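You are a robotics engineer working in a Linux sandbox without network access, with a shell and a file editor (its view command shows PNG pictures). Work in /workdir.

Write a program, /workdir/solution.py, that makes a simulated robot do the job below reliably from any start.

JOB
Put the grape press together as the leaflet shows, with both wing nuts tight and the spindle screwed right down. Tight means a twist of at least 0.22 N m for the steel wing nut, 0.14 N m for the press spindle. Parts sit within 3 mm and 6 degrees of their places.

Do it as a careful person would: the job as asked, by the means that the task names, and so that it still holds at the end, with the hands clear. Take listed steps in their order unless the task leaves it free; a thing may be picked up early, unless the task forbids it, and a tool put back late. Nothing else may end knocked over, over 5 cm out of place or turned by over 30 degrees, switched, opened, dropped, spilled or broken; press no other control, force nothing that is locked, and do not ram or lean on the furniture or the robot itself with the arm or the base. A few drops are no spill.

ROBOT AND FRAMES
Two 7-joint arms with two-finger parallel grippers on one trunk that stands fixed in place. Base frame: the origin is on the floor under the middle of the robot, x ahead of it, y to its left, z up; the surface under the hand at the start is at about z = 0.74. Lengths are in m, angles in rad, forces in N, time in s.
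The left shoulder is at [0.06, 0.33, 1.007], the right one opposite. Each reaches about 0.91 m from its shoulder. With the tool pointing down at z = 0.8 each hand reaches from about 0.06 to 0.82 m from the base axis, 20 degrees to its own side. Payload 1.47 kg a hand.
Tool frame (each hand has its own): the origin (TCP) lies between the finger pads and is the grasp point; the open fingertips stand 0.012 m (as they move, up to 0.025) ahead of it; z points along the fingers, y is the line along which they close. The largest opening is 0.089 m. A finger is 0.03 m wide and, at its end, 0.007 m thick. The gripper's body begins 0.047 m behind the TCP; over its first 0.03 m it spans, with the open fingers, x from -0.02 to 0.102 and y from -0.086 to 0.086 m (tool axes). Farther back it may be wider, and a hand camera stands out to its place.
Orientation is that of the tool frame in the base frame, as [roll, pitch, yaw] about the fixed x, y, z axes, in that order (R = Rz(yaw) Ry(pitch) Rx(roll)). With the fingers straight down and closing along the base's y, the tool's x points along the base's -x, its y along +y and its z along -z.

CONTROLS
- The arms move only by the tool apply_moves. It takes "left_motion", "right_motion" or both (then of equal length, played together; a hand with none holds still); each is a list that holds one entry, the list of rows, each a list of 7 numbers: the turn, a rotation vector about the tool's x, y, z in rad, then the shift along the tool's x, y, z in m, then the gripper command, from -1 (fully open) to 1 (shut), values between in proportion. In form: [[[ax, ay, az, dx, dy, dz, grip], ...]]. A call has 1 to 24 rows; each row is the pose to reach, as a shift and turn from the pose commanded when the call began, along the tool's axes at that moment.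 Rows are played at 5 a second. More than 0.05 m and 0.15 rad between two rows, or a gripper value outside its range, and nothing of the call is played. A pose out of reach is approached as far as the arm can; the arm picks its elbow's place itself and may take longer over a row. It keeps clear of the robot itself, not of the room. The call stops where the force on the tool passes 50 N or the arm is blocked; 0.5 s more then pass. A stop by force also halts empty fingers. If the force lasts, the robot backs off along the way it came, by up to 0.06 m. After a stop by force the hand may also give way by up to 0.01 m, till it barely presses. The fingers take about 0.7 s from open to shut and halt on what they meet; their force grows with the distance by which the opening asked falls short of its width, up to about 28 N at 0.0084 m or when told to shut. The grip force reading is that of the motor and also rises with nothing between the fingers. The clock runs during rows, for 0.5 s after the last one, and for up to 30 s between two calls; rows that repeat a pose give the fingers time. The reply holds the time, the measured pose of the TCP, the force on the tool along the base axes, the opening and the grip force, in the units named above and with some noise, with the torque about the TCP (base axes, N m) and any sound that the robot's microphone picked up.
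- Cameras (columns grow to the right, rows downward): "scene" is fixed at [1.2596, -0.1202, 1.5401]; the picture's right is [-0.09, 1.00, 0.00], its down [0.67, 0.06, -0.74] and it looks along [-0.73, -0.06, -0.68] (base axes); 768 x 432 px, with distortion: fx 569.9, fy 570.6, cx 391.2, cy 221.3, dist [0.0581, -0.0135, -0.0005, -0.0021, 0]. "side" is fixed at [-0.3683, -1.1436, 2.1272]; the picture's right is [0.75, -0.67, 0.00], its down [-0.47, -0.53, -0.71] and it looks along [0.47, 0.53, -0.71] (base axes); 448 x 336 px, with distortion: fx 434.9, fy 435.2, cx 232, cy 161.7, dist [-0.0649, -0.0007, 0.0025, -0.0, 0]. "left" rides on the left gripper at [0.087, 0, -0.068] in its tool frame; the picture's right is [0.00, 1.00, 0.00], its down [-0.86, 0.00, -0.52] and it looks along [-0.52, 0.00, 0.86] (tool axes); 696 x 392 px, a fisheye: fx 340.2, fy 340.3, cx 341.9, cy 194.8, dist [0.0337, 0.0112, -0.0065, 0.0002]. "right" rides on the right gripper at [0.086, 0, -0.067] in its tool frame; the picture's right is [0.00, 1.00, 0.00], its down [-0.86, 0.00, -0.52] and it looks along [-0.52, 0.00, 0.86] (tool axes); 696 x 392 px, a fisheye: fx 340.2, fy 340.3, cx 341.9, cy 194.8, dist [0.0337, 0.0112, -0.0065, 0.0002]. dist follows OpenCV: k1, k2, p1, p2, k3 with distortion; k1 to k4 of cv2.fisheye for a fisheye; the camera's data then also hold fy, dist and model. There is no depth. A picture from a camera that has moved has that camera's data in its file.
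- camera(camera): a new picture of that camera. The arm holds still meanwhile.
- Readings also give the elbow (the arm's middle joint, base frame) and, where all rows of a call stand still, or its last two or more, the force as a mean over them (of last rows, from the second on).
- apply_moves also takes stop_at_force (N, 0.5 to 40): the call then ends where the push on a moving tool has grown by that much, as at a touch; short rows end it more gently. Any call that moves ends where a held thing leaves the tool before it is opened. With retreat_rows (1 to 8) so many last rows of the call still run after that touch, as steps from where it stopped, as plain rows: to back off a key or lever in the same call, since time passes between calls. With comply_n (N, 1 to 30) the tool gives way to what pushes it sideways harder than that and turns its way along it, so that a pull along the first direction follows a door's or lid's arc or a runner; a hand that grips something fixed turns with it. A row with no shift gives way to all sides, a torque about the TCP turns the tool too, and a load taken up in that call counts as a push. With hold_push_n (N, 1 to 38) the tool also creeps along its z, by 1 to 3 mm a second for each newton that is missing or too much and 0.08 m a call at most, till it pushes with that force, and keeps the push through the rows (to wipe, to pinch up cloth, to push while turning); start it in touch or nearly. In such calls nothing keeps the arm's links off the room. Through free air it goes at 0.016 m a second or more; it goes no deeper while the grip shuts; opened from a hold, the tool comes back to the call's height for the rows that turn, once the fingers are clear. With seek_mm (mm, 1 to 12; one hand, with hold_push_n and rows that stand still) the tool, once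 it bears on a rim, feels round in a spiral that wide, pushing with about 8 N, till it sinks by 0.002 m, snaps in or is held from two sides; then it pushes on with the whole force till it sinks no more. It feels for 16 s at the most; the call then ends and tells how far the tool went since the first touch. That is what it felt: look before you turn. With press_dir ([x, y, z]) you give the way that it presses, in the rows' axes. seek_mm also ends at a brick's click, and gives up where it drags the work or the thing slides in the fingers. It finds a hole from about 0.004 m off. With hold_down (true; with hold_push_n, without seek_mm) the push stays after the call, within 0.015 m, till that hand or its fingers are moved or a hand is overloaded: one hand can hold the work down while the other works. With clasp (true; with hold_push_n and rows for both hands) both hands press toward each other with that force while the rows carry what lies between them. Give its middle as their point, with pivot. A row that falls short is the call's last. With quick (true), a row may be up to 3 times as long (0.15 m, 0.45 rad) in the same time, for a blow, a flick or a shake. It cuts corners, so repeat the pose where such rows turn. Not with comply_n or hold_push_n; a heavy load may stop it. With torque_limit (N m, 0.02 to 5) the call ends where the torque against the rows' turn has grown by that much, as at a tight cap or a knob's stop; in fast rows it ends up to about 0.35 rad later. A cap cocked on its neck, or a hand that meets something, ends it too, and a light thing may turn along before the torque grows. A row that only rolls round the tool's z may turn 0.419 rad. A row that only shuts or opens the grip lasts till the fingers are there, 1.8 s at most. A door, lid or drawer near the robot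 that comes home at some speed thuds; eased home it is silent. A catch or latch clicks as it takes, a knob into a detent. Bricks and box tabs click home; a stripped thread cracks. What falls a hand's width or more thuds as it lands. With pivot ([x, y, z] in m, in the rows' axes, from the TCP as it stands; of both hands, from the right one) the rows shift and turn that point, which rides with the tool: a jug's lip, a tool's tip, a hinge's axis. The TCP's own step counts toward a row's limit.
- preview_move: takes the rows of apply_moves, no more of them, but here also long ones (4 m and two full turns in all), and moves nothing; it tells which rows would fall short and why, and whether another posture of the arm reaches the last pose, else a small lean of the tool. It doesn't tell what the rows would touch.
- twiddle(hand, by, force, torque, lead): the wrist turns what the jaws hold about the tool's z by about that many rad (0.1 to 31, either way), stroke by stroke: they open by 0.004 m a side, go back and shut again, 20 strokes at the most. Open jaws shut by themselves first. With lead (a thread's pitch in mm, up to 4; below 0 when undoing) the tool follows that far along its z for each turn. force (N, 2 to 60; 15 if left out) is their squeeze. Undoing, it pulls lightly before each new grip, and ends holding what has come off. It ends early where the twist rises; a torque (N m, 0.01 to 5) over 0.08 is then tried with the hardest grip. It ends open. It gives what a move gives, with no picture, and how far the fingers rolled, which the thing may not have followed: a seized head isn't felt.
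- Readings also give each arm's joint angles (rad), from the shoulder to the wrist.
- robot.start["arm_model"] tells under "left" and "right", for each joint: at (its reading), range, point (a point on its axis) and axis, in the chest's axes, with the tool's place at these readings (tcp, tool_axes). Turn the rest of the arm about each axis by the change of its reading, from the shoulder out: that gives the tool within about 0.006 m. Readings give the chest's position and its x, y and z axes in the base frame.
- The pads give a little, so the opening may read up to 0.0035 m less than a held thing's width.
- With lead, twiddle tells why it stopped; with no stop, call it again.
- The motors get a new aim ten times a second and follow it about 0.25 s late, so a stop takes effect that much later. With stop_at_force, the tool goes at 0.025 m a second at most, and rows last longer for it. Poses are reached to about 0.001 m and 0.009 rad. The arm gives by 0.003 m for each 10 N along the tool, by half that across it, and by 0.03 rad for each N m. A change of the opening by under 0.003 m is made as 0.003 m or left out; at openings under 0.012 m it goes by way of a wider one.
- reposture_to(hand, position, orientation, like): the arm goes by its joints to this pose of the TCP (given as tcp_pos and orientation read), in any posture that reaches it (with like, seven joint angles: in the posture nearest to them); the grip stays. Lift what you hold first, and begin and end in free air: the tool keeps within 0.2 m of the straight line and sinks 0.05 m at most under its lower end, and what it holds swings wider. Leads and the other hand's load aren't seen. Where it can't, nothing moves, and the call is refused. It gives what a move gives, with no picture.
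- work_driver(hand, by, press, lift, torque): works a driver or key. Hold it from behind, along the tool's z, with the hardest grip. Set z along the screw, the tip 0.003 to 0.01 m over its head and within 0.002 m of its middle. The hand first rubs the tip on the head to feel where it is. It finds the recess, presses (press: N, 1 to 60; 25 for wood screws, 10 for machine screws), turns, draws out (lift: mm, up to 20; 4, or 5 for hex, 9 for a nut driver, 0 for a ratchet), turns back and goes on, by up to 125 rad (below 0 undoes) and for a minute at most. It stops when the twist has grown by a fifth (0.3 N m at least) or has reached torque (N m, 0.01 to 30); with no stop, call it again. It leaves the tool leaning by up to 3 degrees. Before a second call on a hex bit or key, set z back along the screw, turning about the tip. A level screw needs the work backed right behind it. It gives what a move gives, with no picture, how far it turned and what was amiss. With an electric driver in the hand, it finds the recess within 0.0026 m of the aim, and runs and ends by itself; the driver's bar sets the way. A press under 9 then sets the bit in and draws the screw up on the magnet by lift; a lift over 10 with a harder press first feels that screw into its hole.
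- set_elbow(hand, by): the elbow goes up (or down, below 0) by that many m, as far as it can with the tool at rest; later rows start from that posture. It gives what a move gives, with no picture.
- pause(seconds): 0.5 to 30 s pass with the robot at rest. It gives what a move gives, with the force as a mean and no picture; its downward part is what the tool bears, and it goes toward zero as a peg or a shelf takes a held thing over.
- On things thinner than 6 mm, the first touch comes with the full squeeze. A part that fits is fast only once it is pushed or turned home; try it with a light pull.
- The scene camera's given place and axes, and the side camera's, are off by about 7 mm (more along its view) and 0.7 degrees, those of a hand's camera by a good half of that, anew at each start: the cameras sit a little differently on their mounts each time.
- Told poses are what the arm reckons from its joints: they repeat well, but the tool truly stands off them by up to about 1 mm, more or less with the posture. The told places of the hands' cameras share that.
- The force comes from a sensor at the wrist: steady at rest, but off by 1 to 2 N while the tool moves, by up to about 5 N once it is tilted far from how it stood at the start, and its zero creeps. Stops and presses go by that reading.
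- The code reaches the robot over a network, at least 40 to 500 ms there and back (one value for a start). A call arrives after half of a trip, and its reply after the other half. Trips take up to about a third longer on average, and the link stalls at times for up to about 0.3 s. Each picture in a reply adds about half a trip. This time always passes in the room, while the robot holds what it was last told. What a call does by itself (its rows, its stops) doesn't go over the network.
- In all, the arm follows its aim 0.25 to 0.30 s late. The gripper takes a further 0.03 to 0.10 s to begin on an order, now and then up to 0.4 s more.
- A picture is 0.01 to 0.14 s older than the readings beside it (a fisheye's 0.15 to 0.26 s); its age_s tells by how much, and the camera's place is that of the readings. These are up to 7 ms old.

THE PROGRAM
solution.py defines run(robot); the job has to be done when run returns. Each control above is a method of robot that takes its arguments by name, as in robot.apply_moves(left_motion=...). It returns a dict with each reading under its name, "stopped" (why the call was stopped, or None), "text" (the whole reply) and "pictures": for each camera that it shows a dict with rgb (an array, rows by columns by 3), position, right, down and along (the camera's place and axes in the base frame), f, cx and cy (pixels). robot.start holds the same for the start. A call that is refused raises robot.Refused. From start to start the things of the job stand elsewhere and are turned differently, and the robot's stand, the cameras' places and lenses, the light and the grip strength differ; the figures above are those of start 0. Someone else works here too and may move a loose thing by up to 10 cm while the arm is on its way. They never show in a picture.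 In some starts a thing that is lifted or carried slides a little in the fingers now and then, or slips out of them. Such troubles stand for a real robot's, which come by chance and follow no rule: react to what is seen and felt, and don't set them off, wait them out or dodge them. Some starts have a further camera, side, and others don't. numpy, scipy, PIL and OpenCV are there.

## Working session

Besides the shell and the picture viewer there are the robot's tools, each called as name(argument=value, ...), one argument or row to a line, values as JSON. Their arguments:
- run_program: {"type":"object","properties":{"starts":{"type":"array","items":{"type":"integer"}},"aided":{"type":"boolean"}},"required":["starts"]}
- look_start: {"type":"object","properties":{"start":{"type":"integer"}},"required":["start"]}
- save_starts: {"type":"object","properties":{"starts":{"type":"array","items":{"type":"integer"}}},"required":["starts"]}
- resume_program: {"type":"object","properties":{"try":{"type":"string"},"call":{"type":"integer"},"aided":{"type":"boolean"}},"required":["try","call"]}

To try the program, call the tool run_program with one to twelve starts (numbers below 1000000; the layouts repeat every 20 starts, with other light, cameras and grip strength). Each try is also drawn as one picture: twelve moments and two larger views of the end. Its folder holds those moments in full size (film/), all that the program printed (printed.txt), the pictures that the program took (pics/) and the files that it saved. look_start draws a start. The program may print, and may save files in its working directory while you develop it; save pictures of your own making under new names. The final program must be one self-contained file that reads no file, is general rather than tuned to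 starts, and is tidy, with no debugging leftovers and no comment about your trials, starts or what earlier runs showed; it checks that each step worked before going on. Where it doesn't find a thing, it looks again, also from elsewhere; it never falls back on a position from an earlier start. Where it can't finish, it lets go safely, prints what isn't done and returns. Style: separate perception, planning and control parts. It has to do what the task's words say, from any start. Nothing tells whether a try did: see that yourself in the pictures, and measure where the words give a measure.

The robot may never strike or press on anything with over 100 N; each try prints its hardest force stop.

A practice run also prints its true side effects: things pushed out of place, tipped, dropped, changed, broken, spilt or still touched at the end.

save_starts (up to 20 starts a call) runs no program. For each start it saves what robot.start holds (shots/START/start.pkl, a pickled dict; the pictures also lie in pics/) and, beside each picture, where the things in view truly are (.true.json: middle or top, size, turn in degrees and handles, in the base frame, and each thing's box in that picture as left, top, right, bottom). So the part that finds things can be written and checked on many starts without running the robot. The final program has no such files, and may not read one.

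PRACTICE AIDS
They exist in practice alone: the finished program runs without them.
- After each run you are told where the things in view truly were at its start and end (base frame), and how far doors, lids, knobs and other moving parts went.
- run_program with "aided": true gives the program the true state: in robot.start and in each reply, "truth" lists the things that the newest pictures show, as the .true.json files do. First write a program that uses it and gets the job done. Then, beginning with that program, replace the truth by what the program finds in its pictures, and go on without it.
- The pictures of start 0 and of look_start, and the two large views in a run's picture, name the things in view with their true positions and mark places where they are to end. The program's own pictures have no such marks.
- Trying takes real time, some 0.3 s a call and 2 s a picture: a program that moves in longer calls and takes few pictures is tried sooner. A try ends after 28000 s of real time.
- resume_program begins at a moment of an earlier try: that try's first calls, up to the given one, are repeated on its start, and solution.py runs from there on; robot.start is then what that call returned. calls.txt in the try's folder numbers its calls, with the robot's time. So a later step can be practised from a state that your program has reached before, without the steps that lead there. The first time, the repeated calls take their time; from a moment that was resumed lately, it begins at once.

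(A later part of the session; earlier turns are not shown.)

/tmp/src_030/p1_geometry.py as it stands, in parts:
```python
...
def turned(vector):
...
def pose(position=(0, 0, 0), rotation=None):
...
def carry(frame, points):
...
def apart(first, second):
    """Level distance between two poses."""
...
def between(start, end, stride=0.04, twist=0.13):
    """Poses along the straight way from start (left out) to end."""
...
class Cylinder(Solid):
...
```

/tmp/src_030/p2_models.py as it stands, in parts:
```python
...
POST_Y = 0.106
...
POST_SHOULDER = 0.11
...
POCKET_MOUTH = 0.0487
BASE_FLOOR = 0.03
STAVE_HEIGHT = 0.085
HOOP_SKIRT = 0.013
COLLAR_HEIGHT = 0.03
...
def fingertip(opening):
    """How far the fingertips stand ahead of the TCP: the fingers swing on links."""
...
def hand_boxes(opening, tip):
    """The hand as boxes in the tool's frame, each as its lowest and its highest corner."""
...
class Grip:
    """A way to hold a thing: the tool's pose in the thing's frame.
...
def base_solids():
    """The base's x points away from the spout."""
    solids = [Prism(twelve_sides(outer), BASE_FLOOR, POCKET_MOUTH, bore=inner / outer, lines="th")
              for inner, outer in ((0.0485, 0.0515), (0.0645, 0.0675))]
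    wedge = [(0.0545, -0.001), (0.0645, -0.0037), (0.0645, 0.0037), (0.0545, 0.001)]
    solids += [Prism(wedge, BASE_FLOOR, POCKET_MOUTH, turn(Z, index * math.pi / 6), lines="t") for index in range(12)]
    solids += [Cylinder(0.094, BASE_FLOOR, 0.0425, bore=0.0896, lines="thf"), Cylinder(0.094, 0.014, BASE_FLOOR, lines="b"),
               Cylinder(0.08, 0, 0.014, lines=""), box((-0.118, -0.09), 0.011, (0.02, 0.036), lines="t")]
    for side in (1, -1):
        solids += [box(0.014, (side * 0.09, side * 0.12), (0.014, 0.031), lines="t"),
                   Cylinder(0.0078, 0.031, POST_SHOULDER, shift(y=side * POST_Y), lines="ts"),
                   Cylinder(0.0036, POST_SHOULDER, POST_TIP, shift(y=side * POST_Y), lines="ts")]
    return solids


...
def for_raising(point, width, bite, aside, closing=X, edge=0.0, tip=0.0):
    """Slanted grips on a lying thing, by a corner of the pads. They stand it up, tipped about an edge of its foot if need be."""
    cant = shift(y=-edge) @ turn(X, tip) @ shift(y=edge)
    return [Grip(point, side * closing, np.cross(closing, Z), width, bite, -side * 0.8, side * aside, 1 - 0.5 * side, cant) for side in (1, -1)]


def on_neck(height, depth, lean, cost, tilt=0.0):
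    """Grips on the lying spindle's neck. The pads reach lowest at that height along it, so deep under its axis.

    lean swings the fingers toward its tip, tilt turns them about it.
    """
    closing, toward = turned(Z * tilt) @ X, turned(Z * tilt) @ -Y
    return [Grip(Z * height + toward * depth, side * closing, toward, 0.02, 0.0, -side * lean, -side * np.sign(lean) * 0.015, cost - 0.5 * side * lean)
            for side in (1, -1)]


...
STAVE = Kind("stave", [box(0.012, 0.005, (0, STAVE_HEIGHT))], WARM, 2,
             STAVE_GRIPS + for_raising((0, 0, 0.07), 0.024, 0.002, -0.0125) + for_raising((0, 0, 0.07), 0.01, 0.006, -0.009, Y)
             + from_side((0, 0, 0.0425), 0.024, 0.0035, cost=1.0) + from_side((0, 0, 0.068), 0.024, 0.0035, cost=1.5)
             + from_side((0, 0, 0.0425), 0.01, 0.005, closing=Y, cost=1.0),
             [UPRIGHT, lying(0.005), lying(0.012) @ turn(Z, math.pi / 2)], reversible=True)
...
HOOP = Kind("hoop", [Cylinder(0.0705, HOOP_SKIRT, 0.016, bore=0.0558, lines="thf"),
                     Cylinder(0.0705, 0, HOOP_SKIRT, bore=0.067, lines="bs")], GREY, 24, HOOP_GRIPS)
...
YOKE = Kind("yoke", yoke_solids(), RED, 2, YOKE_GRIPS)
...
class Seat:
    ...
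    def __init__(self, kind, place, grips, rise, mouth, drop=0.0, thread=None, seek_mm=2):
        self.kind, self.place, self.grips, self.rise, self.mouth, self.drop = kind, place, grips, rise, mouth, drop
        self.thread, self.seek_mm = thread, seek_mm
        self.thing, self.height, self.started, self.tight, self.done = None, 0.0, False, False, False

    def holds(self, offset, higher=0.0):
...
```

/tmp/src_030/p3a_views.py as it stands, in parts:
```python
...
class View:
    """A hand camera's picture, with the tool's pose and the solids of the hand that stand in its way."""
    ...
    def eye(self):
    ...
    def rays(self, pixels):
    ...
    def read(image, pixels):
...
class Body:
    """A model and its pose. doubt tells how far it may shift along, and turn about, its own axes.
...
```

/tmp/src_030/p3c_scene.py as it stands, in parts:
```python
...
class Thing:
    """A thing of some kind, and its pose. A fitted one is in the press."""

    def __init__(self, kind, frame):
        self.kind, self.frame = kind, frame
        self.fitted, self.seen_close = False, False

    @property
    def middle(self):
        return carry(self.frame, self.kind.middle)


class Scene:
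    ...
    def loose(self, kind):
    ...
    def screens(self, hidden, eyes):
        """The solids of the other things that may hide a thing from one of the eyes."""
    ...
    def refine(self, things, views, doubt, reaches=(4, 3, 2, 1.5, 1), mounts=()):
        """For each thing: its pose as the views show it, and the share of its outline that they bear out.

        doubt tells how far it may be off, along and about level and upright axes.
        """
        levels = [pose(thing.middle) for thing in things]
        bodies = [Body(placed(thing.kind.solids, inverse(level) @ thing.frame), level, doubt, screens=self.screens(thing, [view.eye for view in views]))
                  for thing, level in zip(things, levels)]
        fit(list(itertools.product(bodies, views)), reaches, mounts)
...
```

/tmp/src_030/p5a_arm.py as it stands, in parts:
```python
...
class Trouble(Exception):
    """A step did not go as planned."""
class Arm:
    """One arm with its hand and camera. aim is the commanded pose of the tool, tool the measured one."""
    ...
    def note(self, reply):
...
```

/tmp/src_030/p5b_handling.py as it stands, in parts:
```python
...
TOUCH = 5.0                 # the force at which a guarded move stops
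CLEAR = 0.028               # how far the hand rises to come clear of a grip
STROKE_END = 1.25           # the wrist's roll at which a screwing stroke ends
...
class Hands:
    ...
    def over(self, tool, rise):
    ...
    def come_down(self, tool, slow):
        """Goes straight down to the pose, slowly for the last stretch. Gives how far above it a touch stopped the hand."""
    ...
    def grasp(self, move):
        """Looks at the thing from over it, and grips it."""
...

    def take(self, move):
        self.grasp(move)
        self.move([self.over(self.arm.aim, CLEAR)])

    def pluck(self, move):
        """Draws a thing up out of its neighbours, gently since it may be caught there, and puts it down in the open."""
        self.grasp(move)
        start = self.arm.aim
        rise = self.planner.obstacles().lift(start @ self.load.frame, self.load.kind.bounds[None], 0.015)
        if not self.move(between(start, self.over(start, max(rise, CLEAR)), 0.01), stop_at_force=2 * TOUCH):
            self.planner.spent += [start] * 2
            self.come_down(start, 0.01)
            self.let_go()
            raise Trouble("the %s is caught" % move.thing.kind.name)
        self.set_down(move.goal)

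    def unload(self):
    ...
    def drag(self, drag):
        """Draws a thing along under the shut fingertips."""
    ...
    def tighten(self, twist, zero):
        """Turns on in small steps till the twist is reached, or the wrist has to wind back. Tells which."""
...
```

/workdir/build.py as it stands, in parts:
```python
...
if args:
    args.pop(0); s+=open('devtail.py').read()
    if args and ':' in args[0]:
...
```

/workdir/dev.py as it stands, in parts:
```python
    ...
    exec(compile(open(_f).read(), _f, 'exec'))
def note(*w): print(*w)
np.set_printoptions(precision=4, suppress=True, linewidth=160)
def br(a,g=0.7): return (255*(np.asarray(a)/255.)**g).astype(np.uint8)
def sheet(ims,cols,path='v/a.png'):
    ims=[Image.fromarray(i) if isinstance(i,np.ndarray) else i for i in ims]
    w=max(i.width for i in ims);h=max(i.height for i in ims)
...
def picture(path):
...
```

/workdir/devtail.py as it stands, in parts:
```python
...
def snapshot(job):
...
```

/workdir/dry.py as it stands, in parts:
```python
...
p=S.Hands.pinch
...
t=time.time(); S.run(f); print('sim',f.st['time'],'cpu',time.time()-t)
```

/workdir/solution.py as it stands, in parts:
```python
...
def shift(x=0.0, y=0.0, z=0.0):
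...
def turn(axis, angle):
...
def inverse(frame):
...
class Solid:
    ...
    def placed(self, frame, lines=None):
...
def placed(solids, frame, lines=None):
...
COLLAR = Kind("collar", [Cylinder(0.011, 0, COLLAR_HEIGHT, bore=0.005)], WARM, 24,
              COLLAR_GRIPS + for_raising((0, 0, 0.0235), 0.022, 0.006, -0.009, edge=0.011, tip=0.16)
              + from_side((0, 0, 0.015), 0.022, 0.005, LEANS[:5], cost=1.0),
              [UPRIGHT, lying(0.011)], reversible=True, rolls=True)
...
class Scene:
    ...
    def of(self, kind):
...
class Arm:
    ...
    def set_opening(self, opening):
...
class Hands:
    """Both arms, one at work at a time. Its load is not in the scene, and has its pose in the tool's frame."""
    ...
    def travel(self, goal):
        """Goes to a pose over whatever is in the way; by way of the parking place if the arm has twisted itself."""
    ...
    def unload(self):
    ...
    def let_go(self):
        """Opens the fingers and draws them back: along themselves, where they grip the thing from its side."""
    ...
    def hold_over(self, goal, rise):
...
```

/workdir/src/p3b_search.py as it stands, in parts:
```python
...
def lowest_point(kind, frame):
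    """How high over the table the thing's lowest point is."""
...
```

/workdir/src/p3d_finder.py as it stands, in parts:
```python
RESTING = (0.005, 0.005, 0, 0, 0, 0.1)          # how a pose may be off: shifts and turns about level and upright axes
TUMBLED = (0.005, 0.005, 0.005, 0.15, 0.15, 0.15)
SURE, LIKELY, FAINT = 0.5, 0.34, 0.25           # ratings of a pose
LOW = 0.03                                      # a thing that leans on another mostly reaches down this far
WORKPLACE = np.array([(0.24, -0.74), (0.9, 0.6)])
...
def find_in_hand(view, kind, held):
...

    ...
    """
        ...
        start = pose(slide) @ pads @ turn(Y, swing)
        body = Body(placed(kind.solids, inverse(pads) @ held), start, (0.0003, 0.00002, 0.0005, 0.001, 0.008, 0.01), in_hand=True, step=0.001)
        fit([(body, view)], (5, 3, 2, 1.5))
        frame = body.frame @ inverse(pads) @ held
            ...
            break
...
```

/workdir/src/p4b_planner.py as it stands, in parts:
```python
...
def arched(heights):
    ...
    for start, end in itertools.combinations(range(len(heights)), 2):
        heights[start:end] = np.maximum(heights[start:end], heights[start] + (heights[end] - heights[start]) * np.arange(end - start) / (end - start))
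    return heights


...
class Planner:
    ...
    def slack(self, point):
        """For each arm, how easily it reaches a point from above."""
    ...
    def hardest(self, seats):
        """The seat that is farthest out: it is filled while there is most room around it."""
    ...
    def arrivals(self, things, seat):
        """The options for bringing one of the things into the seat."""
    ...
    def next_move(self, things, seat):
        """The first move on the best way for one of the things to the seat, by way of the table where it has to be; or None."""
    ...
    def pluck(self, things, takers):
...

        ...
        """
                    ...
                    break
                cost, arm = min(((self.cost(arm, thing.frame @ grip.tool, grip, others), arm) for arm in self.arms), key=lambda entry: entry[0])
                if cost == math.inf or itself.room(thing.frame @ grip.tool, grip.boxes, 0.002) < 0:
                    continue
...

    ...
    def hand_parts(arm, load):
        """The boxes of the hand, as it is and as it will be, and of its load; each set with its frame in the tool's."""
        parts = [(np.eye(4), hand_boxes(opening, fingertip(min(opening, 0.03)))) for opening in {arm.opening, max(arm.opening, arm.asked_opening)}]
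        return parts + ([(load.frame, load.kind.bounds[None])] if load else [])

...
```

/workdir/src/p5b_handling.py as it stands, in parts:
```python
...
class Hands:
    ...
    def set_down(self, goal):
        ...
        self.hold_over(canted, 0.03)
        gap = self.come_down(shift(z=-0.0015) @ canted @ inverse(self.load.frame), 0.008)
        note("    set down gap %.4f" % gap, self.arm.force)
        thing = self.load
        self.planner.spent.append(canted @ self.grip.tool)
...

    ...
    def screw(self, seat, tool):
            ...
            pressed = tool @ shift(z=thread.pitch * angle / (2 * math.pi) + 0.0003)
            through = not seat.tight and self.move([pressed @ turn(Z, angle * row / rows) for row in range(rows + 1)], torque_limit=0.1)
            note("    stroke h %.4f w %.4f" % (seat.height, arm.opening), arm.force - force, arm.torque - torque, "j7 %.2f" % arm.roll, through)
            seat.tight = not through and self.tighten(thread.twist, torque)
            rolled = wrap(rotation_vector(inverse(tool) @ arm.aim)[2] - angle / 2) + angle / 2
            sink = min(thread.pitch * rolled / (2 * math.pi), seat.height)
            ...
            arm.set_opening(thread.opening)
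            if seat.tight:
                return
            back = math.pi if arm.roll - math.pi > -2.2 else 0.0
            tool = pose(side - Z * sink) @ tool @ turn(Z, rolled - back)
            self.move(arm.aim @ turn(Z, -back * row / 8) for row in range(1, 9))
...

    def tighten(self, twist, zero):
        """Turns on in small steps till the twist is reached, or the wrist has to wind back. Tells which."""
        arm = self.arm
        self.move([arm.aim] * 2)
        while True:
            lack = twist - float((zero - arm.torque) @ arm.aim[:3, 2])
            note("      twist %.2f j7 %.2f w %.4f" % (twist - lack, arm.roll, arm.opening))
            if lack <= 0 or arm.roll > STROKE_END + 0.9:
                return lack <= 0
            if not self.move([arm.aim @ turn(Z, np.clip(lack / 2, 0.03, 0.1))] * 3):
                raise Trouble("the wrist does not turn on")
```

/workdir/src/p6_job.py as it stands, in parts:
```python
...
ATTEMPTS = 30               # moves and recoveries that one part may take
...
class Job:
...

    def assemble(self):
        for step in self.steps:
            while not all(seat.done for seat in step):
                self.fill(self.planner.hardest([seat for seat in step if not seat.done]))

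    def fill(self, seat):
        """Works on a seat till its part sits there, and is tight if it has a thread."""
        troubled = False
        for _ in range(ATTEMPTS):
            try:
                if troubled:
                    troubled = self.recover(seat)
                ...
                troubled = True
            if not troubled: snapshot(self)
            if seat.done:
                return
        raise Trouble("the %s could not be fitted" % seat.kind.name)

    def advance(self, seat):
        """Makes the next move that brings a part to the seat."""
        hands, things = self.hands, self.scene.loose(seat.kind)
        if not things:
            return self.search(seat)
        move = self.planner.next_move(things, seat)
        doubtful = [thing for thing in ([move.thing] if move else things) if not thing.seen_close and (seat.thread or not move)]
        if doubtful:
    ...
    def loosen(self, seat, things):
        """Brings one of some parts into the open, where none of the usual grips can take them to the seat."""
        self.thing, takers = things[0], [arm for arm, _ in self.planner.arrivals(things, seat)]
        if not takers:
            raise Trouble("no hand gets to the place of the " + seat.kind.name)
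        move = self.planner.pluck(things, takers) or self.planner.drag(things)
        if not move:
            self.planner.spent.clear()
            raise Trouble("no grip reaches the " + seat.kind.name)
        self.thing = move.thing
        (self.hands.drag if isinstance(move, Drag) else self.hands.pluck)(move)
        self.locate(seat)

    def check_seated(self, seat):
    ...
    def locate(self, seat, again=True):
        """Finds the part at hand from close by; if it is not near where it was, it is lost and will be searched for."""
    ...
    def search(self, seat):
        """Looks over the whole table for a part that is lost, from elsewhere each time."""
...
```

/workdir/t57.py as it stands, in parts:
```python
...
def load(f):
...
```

```bash
cd /workdir; rm -rf /tmp/src_031; cp -r src /tmp/src_031; python3 - <<'EOF'
import re
def sub(path, old, new):
    s=open(path).read(); assert s.count(old)==1,(path,old,s.count(old)); open(path,'w').write(s.replace(old,new))
J='src/p6_job.py'
sub(J,'''    def assemble(self):
        for step in self.steps:
            while not all(seat.done for seat in step):
                self.fill(self.planner.hardest([seat for seat in step if not seat.done]))

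    def fill(self, seat):
        """Works on a seat till its part sits there, and is tight if it has a thread."""
        troubled = False
        for _ in range(ATTEMPTS):
            try:
''','''    def due(self):
        """The open seats of the first step that is not finished."""
        return next(filter(None, ([seat for seat in step if not seat.done] for step in self.steps)), [])

    def assemble(self):
        while self.due():
            self.fill(self.planner.hardest(self.due()))

    def fill(self, seat):
        """Works on a seat till its part sits there, tight if it has a thread; or till parts that made room are to go back first."""
        troubled = False
        while not seat.done and (troubled or seat in self.due() or self.scene.strays(seat.kind)):
            seat.attempts += 1
            if seat.attempts > ATTEMPTS:
                raise Trouble("the %s could not be fitted" % seat.kind.name)
            try:
''')
sub(J,'''            if not troubled: snapshot(self)
            if seat.done:
                return
        raise Trouble("the %s could not be fitted" % seat.kind.name)
''','''            if not troubled: snapshot(self)
''')
sub(J,'''        """Makes the next move that brings a part to the seat."""
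        hands, things = self.hands, self.scene.loose(seat.kind)
        if not things:
            return self.search(seat)
        move = self.planner.next_move(things, seat)
''','''        """Makes the next move that brings a part to the seat. One that has fallen into the press comes first."""
        hands, things = self.hands, self.scene.strays(seat.kind) or self.scene.loose(seat.kind)
        if not things:
            return self.search(seat)
        move = self.planner.next_move(things, seat) if seat in self.due() else None
''')
sub(J,'''        self.thing, takers = things[0], [arm for arm, _ in self.planner.arrivals(things, seat)]
        if not takers:
            raise Trouble("no hand gets to the place of the " + seat.kind.name)
        move = self.planner.pluck(things, takers) or self.planner.drag(things)
        if not move:
            self.planner.spent.clear()
            raise Trouble("no grip reaches the " + seat.kind.name)
        self.thing = move.thing
        (self.hands.drag if isinstance(move, Drag) else self.hands.pluck)(move)
        self.locate(seat)
''','''        planner, self.thing = self.planner, things[0]
        strayed, takers = bool(self.scene.strays(seat.kind)), [arm for arm, _ in planner.arrivals(things, seat)]
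        if not takers and not strayed:
            raise Trouble("no hand gets to the place of the " + seat.kind.name)
        move = planner.pluck(things, takers or planner.arms) or (strayed and self.make_room(things[0])) or planner.drag(things)
        if not move:
            planner.spent.clear()
            raise Trouble("no grip reaches the " + seat.kind.name)
        self.thing = move.thing if move.thing in things else self.thing
        (self.hands.drag if isinstance(move, Drag) else self.hands.pluck)(move)
        self.locate(seat)

    def make_room(self, stray):
        """A move that takes out the part of the basket that is nearest to a thing in it, or None. That part's seat is open again."""
        seats = [seat for step in self.steps for seat in step if seat.done and seat.kind in (STAVE, HOOP)]
        for seat in sorted(seats, key=lambda seat: np.linalg.norm(seat.thing.middle - stray.middle)):
            move = self.planner.pluck([seat.thing], self.planner.arms)
            if move:
                seat.thing, seat.done, move.thing.fitted = None, False, False
                return move
        return None
''')
sub('src/p3c_scene.py','''    @property
    def base(self):''','''    def strays(self, kind):
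        """The loose things of a kind that lie in or on the press."""
        return [thing for thing in self.loose(kind) if apart(pose(thing.middle), self.base.frame) < FOOT_RADIUS]

    @property
    def base(self):''')
M='src/p2_models.py'
sub(M,'BASE_FLOOR = 0.03\n','BASE_FLOOR = 0.03\nFOOT_RADIUS = 0.08\n')
sub(M,'Cylinder(0.08, 0, 0.014, lines="")','Cylinder(FOOT_RADIUS, 0, 0.014, lines="")')
sub(M,'''        self.thing, self.height, self.started, self.tight, self.done = None, 0.0, False, False, False
''','''        self.thing, self.height, self.attempts = None, 0.0, 0
        self.started = self.tight = self.done = False
''')
H='src/p5b_handling.py'
sub(H,'''    def take(self, move):
        self.grasp(move)
        self.move([self.over(self.arm.aim, CLEAR)])
''','''    def take(self, move):
        self.grasp(move)
        if self.load.kind is YOKE:
            self.unwedge()
        self.move([self.over(self.arm.aim, CLEAR)])

    def unwedge(self):
        """Turns a yoke that hangs askew on the posts level about its upper end: lifted as it hangs, it would jam there."""
        start = self.arm.aim
        frame = start @ self.load.frame
        if lowest_point(YOKE, frame) > POST_SHOULDER:
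            top = max(carry(frame, [POST_Y * X, -POST_Y * X]), key=lambda end: end[2])
            level = pose(top, turned(np.cross(frame[:3, 2], Z))) @ pose(-top)
            self.move(between(start, level @ start, 0.003), stop_at_force=3 * TOUCH)
            note("    unwedge", frame[2, :3], self.arm.force, self.arm.torque, self.arm.opening)
''')
EOF
grep -n "rays(" src/* *.py | cut -c1-80; grep -n "\.rgb" src/*; grep -n "\.reply" src/* | grep -v "note(" ; awk 'length>140{print FILENAME": "FNR": "length}' src/p*.py
```

```text
src/p3a_views.py:47:    def rays(self, pixels):
src/p3c_scene.py:35:    def strays(self, kind):
src/p6_job.py:50:        while not seat.done and (troubled or seat in self.due()
src/p6_job.py:69:        hands, things = self.hands, self.scene.strays(seat.kind
src/p6_job.py:90:        strayed, takers = bool(self.scene.strays(seat.kind)), [
solution.py:608:    def rays(self, pixels):
t16.py:6:        d=V[i].rays(np.array(p,float)); P=np.eye(3)-np.outer(d,d); A+=P
t16.py:11:    d=V[i].rays(np.array(p,float)); return V[i].eye+d*(z-V[i].eye[2])/
t6.py:5:        d=v.rays(p);M_=np.eye(3)-np.outer(d,d);A+=M_;b+=M_@v.eye
src/p3a_views.py:25:        self.rgb = np.asarray(picture["rgb"], np.uint8)
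src/p3a_views.py:30:        self.size = np.array(self.rgb.shape[1::-1])
src/p3a_views.py:31:        self.tone = cv2.GaussianBlur(np.log(self.rgb.astype(np.float32) + 12), (0, 0), 0.6)
src/p5a_arm.py:35:        self.reply = reply
src/p2_models.py: 204: 144
src/p2_models.py: 213: 151
src/p3c_scene.py: 101: 152
src/p3d_finder.py: 269: 142
src/p4b_planner.py: 20: 150
src/p4b_planner.py: 295: 144
src/p4b_planner.py: 338: 147
src/p5b_handling.py: 127: 301
src/p5b_handling.py: 267: 144
src/p6_job.py: 37: 151
src/p6_job.py: 62: 150
src/p6_job.py: 163: 155
```

```bash
cd /workdir; python3 - <<'EOF'
def sub(path, old, new):
    s=open(path).read(); assert s.count(old)==1,(path,old,s.count(old)); open(path,'w').write(s.replace(old,new))
V='src/p3a_views.py'
sub(V,'''    def rays(self, pixels):
        flat = (np.asarray(pixels, float) - self.middle) / self.focal
        radius = angle = np.linalg.norm(flat, axis=-1, keepdims=True) + 1e-12
        for _ in range(8):
            angle = radius / np.polyval(self.lens, angle ** 2)
        return np.concatenate([flat * np.sin(angle) / radius, np.cos(angle)], -1) @ self.frame[:3, :3].T

''','')
sub(V,'''        self.rgb = np.asarray(picture["rgb"], np.uint8)
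''','')
sub(V,'''        self.size = np.array(self.rgb.shape[1::-1])
        self.tone = cv2.GaussianBlur(np.log(self.rgb.astype(np.float32) + 12), (0, 0), 0.6)
''','''        self.tone = cv2.GaussianBlur(np.log(np.asarray(picture["rgb"], np.float32) + 12), (0, 0), 0.6)
        self.size = np.array(self.tone.shape[1::-1])
''')
sub('src/p5a_arm.py','''        self.reply = reply
''','')
H='src/p5b_handling.py'
sub(H,'''        gap = self.come_down(shift(z=-0.0015) @ canted @ inverse(self.load.frame), 0.008)
        note("    set down gap %.4f" % gap, self.arm.force)
''','''        self.come_down(shift(z=-0.0015) @ canted @ inverse(self.load.frame), 0.008)
''')
sub(H,'''            seat.tight = not through and self.tighten(thread.twist, torque)
''','''            twist = 0.0 if through else self.tighten(thread.twist, torque)
            seat.tight = twist >= thread.twist
''')
sub(H,'''            if seat.tight:
                return
''','''            if seat.tight:
                print("The %s is tightened to %.2f N m." % (seat.kind.name, twist))
                return
''')
sub(H,'''    def tighten(self, twist, zero):
        """Turns on in small steps till the twist is reached, or the wrist has to wind back. Tells which."""
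        arm = self.arm
        self.move([arm.aim] * 2)
        while True:
            lack = twist - float((zero - arm.torque) @ arm.aim[:3, 2])
            note("      twist %.2f j7 %.2f w %.4f" % (twist - lack, arm.roll, arm.opening))
            if lack <= 0 or arm.roll > STROKE_END + 0.9:
                return lack <= 0
            if not self.move([arm.aim @ turn(Z, np.clip(lack / 2, 0.03, 0.1))] * 3):
''','''    def tighten(self, wanted, zero):
        """Turns on in small steps till the wanted twist is reached, or the wrist has to wind back. Gives the twist."""
        arm = self.arm
        self.move([arm.aim] * 2)
        while True:
            twist = float((zero - arm.torque) @ arm.aim[:3, 2])
            note("      twist %.2f j7 %.2f w %.4f" % (twist, arm.roll, arm.opening))
            if twist >= wanted or arm.roll > STROKE_END + 0.9:
                return twist
            if not self.move([arm.aim @ turn(Z, np.clip((wanted - twist) / 2, 0.03, 0.1))] * 3):
''')
sub(H,'''            through = not seat.tight and self.move([pressed @ turn(Z, angle * row / rows) for row in range(rows + 1)], torque_limit=0.1)
''','''            stroke = [pressed @ turn(Z, angle * row / rows) for row in range(rows + 1)]
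            through = not seat.tight and self.move(stroke, torque_limit=0.1)
''')
M='src/p2_models.py'
sub(M,'''    return [Grip(point, side * closing, np.cross(closing, Z), width, bite, -side * 0.8, side * aside, 1 - 0.5 * side, cant) for side in (1, -1)]
''','''    return [Grip(point, side * closing, np.cross(closing, Z), width, bite, -side * 0.8, side * aside, 1 - 0.5 * side, cant)
            for side in (1, -1)]
''')
sub(M,'''    return [Grip(Z * height + toward * depth, side * closing, toward, 0.02, 0.0, -side * lean, -side * np.sign(lean) * 0.015, cost - 0.5 * side * lean)
            for side in (1, -1)]
''','''    return [Grip(Z * height + toward * depth, side * closing, toward, 0.02, 0.0, -side * lean, -side * np.sign(lean) * 0.015,
                 cost - 0.5 * side * lean) for side in (1, -1)]
''')
sub('src/p3c_scene.py','''        levels = [pose(thing.middle) for thing in things]
        bodies = [Body(placed(thing.kind.solids, inverse(level) @ thing.frame), level, doubt, screens=self.screens(thing, [view.eye for view in views]))
''','''        levels, eyes = [pose(thing.middle) for thing in things], [view.eye for view in views]
        bodies = [Body(placed(thing.kind.solids, inverse(level) @ thing.frame), level, doubt, screens=self.screens(thing, eyes))
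''')
D='src/p3d_finder.py'
sub(D,'''        body = Body(placed(kind.solids, inverse(pads) @ held), start, (0.0003, 0.00002, 0.0005, 0.001, 0.008, 0.01), in_hand=True, step=0.001)
''','''        body = Body(placed(kind.solids, inverse(pads) @ held), start, HELD, in_hand=True, step=0.001)
''')
sub('src/p3c_scene.py','''TUMBLED = (0.005, 0.005, 0.005, 0.15, 0.15, 0.15)
''','''TUMBLED = (0.005, 0.005, 0.005, 0.15, 0.15, 0.15)
HELD = (0.0003, 0.00002, 0.0005, 0.001, 0.008, 0.01)        # the same between the pads, in the tool's axes
''')
P='src/p4b_planner.py'
sub(P,'''        heights[start:end] = np.maximum(heights[start:end], heights[start] + (heights[end] - heights[start]) * np.arange(end - start) / (end - start))
''','''        heights[start:end] = np.maximum(heights[start:end], np.linspace(heights[start], heights[end], end - start, endpoint=False))
''')
sub(P,'''                cost, arm = min(((self.cost(arm, thing.frame @ grip.tool, grip, others), arm) for arm in self.arms), key=lambda entry: entry[0])
''','''                costs = [self.cost(arm, thing.frame @ grip.tool, grip, others) for arm in self.arms]
                cost, arm = min(costs), self.arms[int(np.argmin(costs))]
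''')
sub(P,'''        parts = [(np.eye(4), hand_boxes(opening, fingertip(min(opening, 0.03)))) for opening in {arm.opening, max(arm.opening, arm.asked_opening)}]
''','''        openings = {arm.opening, max(arm.opening, arm.asked_opening)}
        parts = [(np.eye(4), hand_boxes(opening, fingertip(min(opening, 0.03)))) for opening in openings]
''')
# dev helpers keep what the program no longer has
s=open('dev.py').read()
s=s.replace("def note(*w): print(*w)\n","def note(*w): print(*w)\n_vi=View.__init__\ndef _vinit(s,p,*a): _vi(s,p,*a); s.rgb=np.asarray(p['rgb'],np.uint8)\nView.__init__=_vinit\n",1); open('dev.py','w').write(s)
s=open('devtail.py').read()
s+='''_arm_note = Arm.note
def _noted(self, reply): _arm_note(self, reply); self.reply = reply
Arm.note = _noted
'''
open('devtail.py','w').write(s)
EOF
python3 build.py; awk 'length>140{print FILENAME": "FNR": "length}' solution.py; python3 -m pyflakes solution.py 2>&1 | head; cat dry.py | head -60
```

```text
2301 lines
solution.py: 1370: 150
solution.py: 1645: 144
solution.py: 1688: 147
python3.13: No module named pyflakes
"""dry run of the dev build with mocked perception"""
import sys,os,pickle,numpy as np,time
sys.path.insert(0,'/workdir'); os.makedirs('/tmp/dry%s'%sys.argv[1],exist_ok=True); os.chdir('/tmp/dry%s'%sys.argv[1])
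import solution as S, fake
n=int(sys.argv[1]); job=None
class F(fake.Fake):
    strokes=0
    def apply_moves(s,**kw):
        r=super().apply_moves(**kw); h=[h for h in('left','right') if h+'_motion' in kw][0]; rows=np.array(kw[h+'_motion'][0])
        T=S.pose(r[h+'_tcp_pos'],S.Rotation.from_euler('xyz',r[h+'_orientation']).as_matrix()); k=[a for a in job.hands.arms if a.side==h][0].kinematics
        j=k.solve(T)
        if j is None: print('UNREACHABLE',T[:3,3])
        else: r[h+'_joint angles']=s.st[h+'_joint angles']=j.tolist()
        if rows[-1,6]>.999 and s.want: r[h+'_width']=s.st[h+'_width']=s.want
        if 'torque_limit' in kw:
            s.strokes+=1
            if s.strokes%10==0: r['stopped']='torque'; s.tw=0.1
        elif getattr(s,'tw',0) and rows[-1,6]>.999: s.tw+=.04; r[h+'_ft_torque']=[0,0,s.tw]
        else: s.tw=0
        return r
f=F(n); f.want=0
def survey(self):
    global job; job=self; self.hands.make_ready()
    for k,fr in pickle.load(open(f'/workdir/v/scene{n}.pkl','rb')):
        k=S._KINDS[k]
        self.scene.things+=[S.Thing(S.RACK,fr)]+[S.Thing(S.STAVE,fr@s) for s in S.SLOTS] if k is S.FULL_RACK else [S.Thing(k,fr)]
    self.scene.note_ground()
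    for arm in self.hands.arms[::-1]: self.hands.look_around(self.scene.base.frame[:3,3]+S.Z*.05,arm)
S.Job.survey=survey
S.Finder.__init__=lambda s,*a:None
S.Finder.polish=lambda s,k,fr,*a:(.9,fr)
S.Finder.on_axis=lambda s,k,fr,*a:(.9,fr@S.shift(z=.008 if a[2] and not any(x.tight and not x.done for st in job.steps for x in st) else 0))
S.find_closely=lambda s,v,t:(.9,t.frame)
S.find_in_hand=lambda v,k,h:(.9,h)
S.follow_carriers=lambda *a:None
S.find_near=lambda sc,v,t:(.9,t.frame)
S.Scene.refine=lambda s,T,*a:[(t.frame,.9) for t in T]
p=S.Hands.pinch
def pinch(s,tool,grip,name): f.want=grip.width; p(s,tool,grip,name)
S.Hands.pinch=pinch
q=S.Hands.screw
def screw(s,seat,tool): f.want=seat.thread.grip.width; return q(s,seat,tool)
S.Hands.screw=screw
t=time.time(); S.run(f); print('sim',f.st['time'],'cpu',time.time()-t)Traceback (most recent call last):
  File "<stdin>", line 80, in <module>
  File "<stdin>", line 2, in sub
AssertionError: ('src/p3c_scene.py', 'TUMBLED = (0.005, 0.005, 0.005, 0.15, 0.15, 0.15)\n', 0)
```

```bash
cd /workdir; python3 - <<'EOF'
def sub(path, old, new):
    s=open(path).read(); assert s.count(old)==1,(path,old,s.count(old)); open(path,'w').write(s.replace(old,new))
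sub('src/p3d_finder.py','''TUMBLED = (0.005, 0.005, 0.005, 0.15, 0.15, 0.15)
''','''TUMBLED = (0.005, 0.005, 0.005, 0.15, 0.15, 0.15)
HELD = (0.0003, 0.00002, 0.0005, 0.001, 0.008, 0.01)        # the same between the pads, in the tool's axes
''')
P='src/p4b_planner.py'
sub(P,'''        heights[start:end] = np.maximum(heights[start:end], heights[start] + (heights[end] - heights[start]) * np.arange(end - start) / (end - start))
''','''        heights[start:end] = np.maximum(heights[start:end], np.linspace(heights[start], heights[end], end - start, endpoint=False))
''')
sub(P,'''                cost, arm = min(((self.cost(arm, thing.frame @ grip.tool, grip, others), arm) for arm in self.arms), key=lambda entry: entry[0])
''','''                costs = [self.cost(arm, thing.frame @ grip.tool, grip, others) for arm in self.arms]
                cost, arm = min(costs), self.arms[int(np.argmin(costs))]
''')
sub(P,'''        parts = [(np.eye(4), hand_boxes(opening, fingertip(min(opening, 0.03)))) for opening in {arm.opening, max(arm.opening, arm.asked_opening)}]
''','''        openings = {arm.opening, max(arm.opening, arm.asked_opening)}
        parts = [(np.eye(4), hand_boxes(opening, fingertip(min(opening, 0.03)))) for opening in openings]
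''')
s=open('dev.py').read()
s=s.replace("def note(*w): print(*w)\n","def note(*w): print(*w)\n_vi=View.__init__\ndef _vinit(s,p,*a): _vi(s,p,*a); s.rgb=np.asarray(p['rgb'],np.uint8)\nView.__init__=_vinit\n",1); open('dev.py','w').write(s)
s=open('devtail.py').read()
s+='''_arm_note = Arm.note
def _noted(self, reply): _arm_note(self, reply); self.reply = reply
Arm.note = _noted
'''
open('devtail.py','w').write(s)
EOF
cat > fault2.py <<'EOF'
# dev only: things are let fall into the basket, and the yoke is brought down beside a post, to practise the recoveries
_rng = np.random.default_rng()
_all_steps = leaflet_steps
def leaflet_steps(): return _all_steps()[:6]
_insert, _come_down, _move = Hands.insert, Hands.come_down, Hands.move
_plan = dict(stave=int(_rng.integers(6, 12)), collar=bool(_rng.random() < 0.6), yoke=2, seek=False)
note('PLAN', _plan)
def _fall(self, r):
    arm, base = self.arm, self.scene.base
    a = _rng.uniform(0, 2 * math.pi)
    for a in a + np.arange(12) * 0.5:
        goal = pose(base.frame[:3, 3] + (r * math.cos(a), r * math.sin(a), 0.13 + _rng.uniform(0, 0.02)), (arm.aim @ self.load.frame)[:3, :3])
        low = lowest_point(self.load.kind, goal) - 0.125
        tool = shift(z=-min(low, 0)) @ goal @ inverse(self.load.frame)
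        if arm.kinematics.slack(tool) > 0.01: break
    self.travel(tool)
    arm.set_opening(self.grip.width + 0.012)
    note('DROP', self.load.kind.name, 'at', (arm.tool @ self.load.frame)[:3, 3], 'call', arm.robot.n)
    arm.set_opening(0.0)
    raise Trouble("the %s slipped out of the fingers" % self.unload().kind.name)
def insert(self, goal, seat):
    if seat.kind is STAVE and sum(t.fitted for t in self.scene.of(STAVE)) == _plan['stave']:
        _plan['stave'] = -1; self.hold_over(goal, seat.rise); _fall(self, _rng.uniform(0.02, 0.045))
    if seat.kind is COLLAR and _plan['collar']:
        _plan['collar'] = False; self.hold_over(goal, seat.rise); _fall(self, _rng.uniform(0.025, 0.04))
    if seat.kind is YOKE and _plan['yoke']:
        _plan['yoke'] -= 1
        self.hold_over(goal, seat.rise); side = _rng.choice([-1, 1]); way = _rng.choice([-1, 1])
        off = shift(side * POST_Y) @ turn(Z, way * 0.016) @ shift(-side * POST_Y)
        if _plan['yoke']:
            tool = goal @ off @ inverse(self.load.frame)
            gap = self.come_down(tool, seat.mouth + 0.004); note('JAM gap %.4f' % gap, self.arm.force, self.arm.torque)
            return self.let_go()
        note('ASKEW'); goal = goal @ off
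    return _insert(self, goal, seat)
Hands.insert = insert
EOF
python3 build.py; awk 'length>140{print FILENAME": "FNR": "length}' solution.py; python3 build.py dev; timeout 500 python3 dry.py 3 | tail -8
```

```text
2304 lines
2392 lines
The wing nut is tightened to 0.34 N m.
The wing nut is tightened to 0.34 N m.
The spindle is tightened to 0.22 N m.
The press is put together.
sim 726.699999999999 cpu 34.40949559211731
```

```bash
cd /workdir; python3 build.py dev fault2.py
```

```text
2428 lines
```

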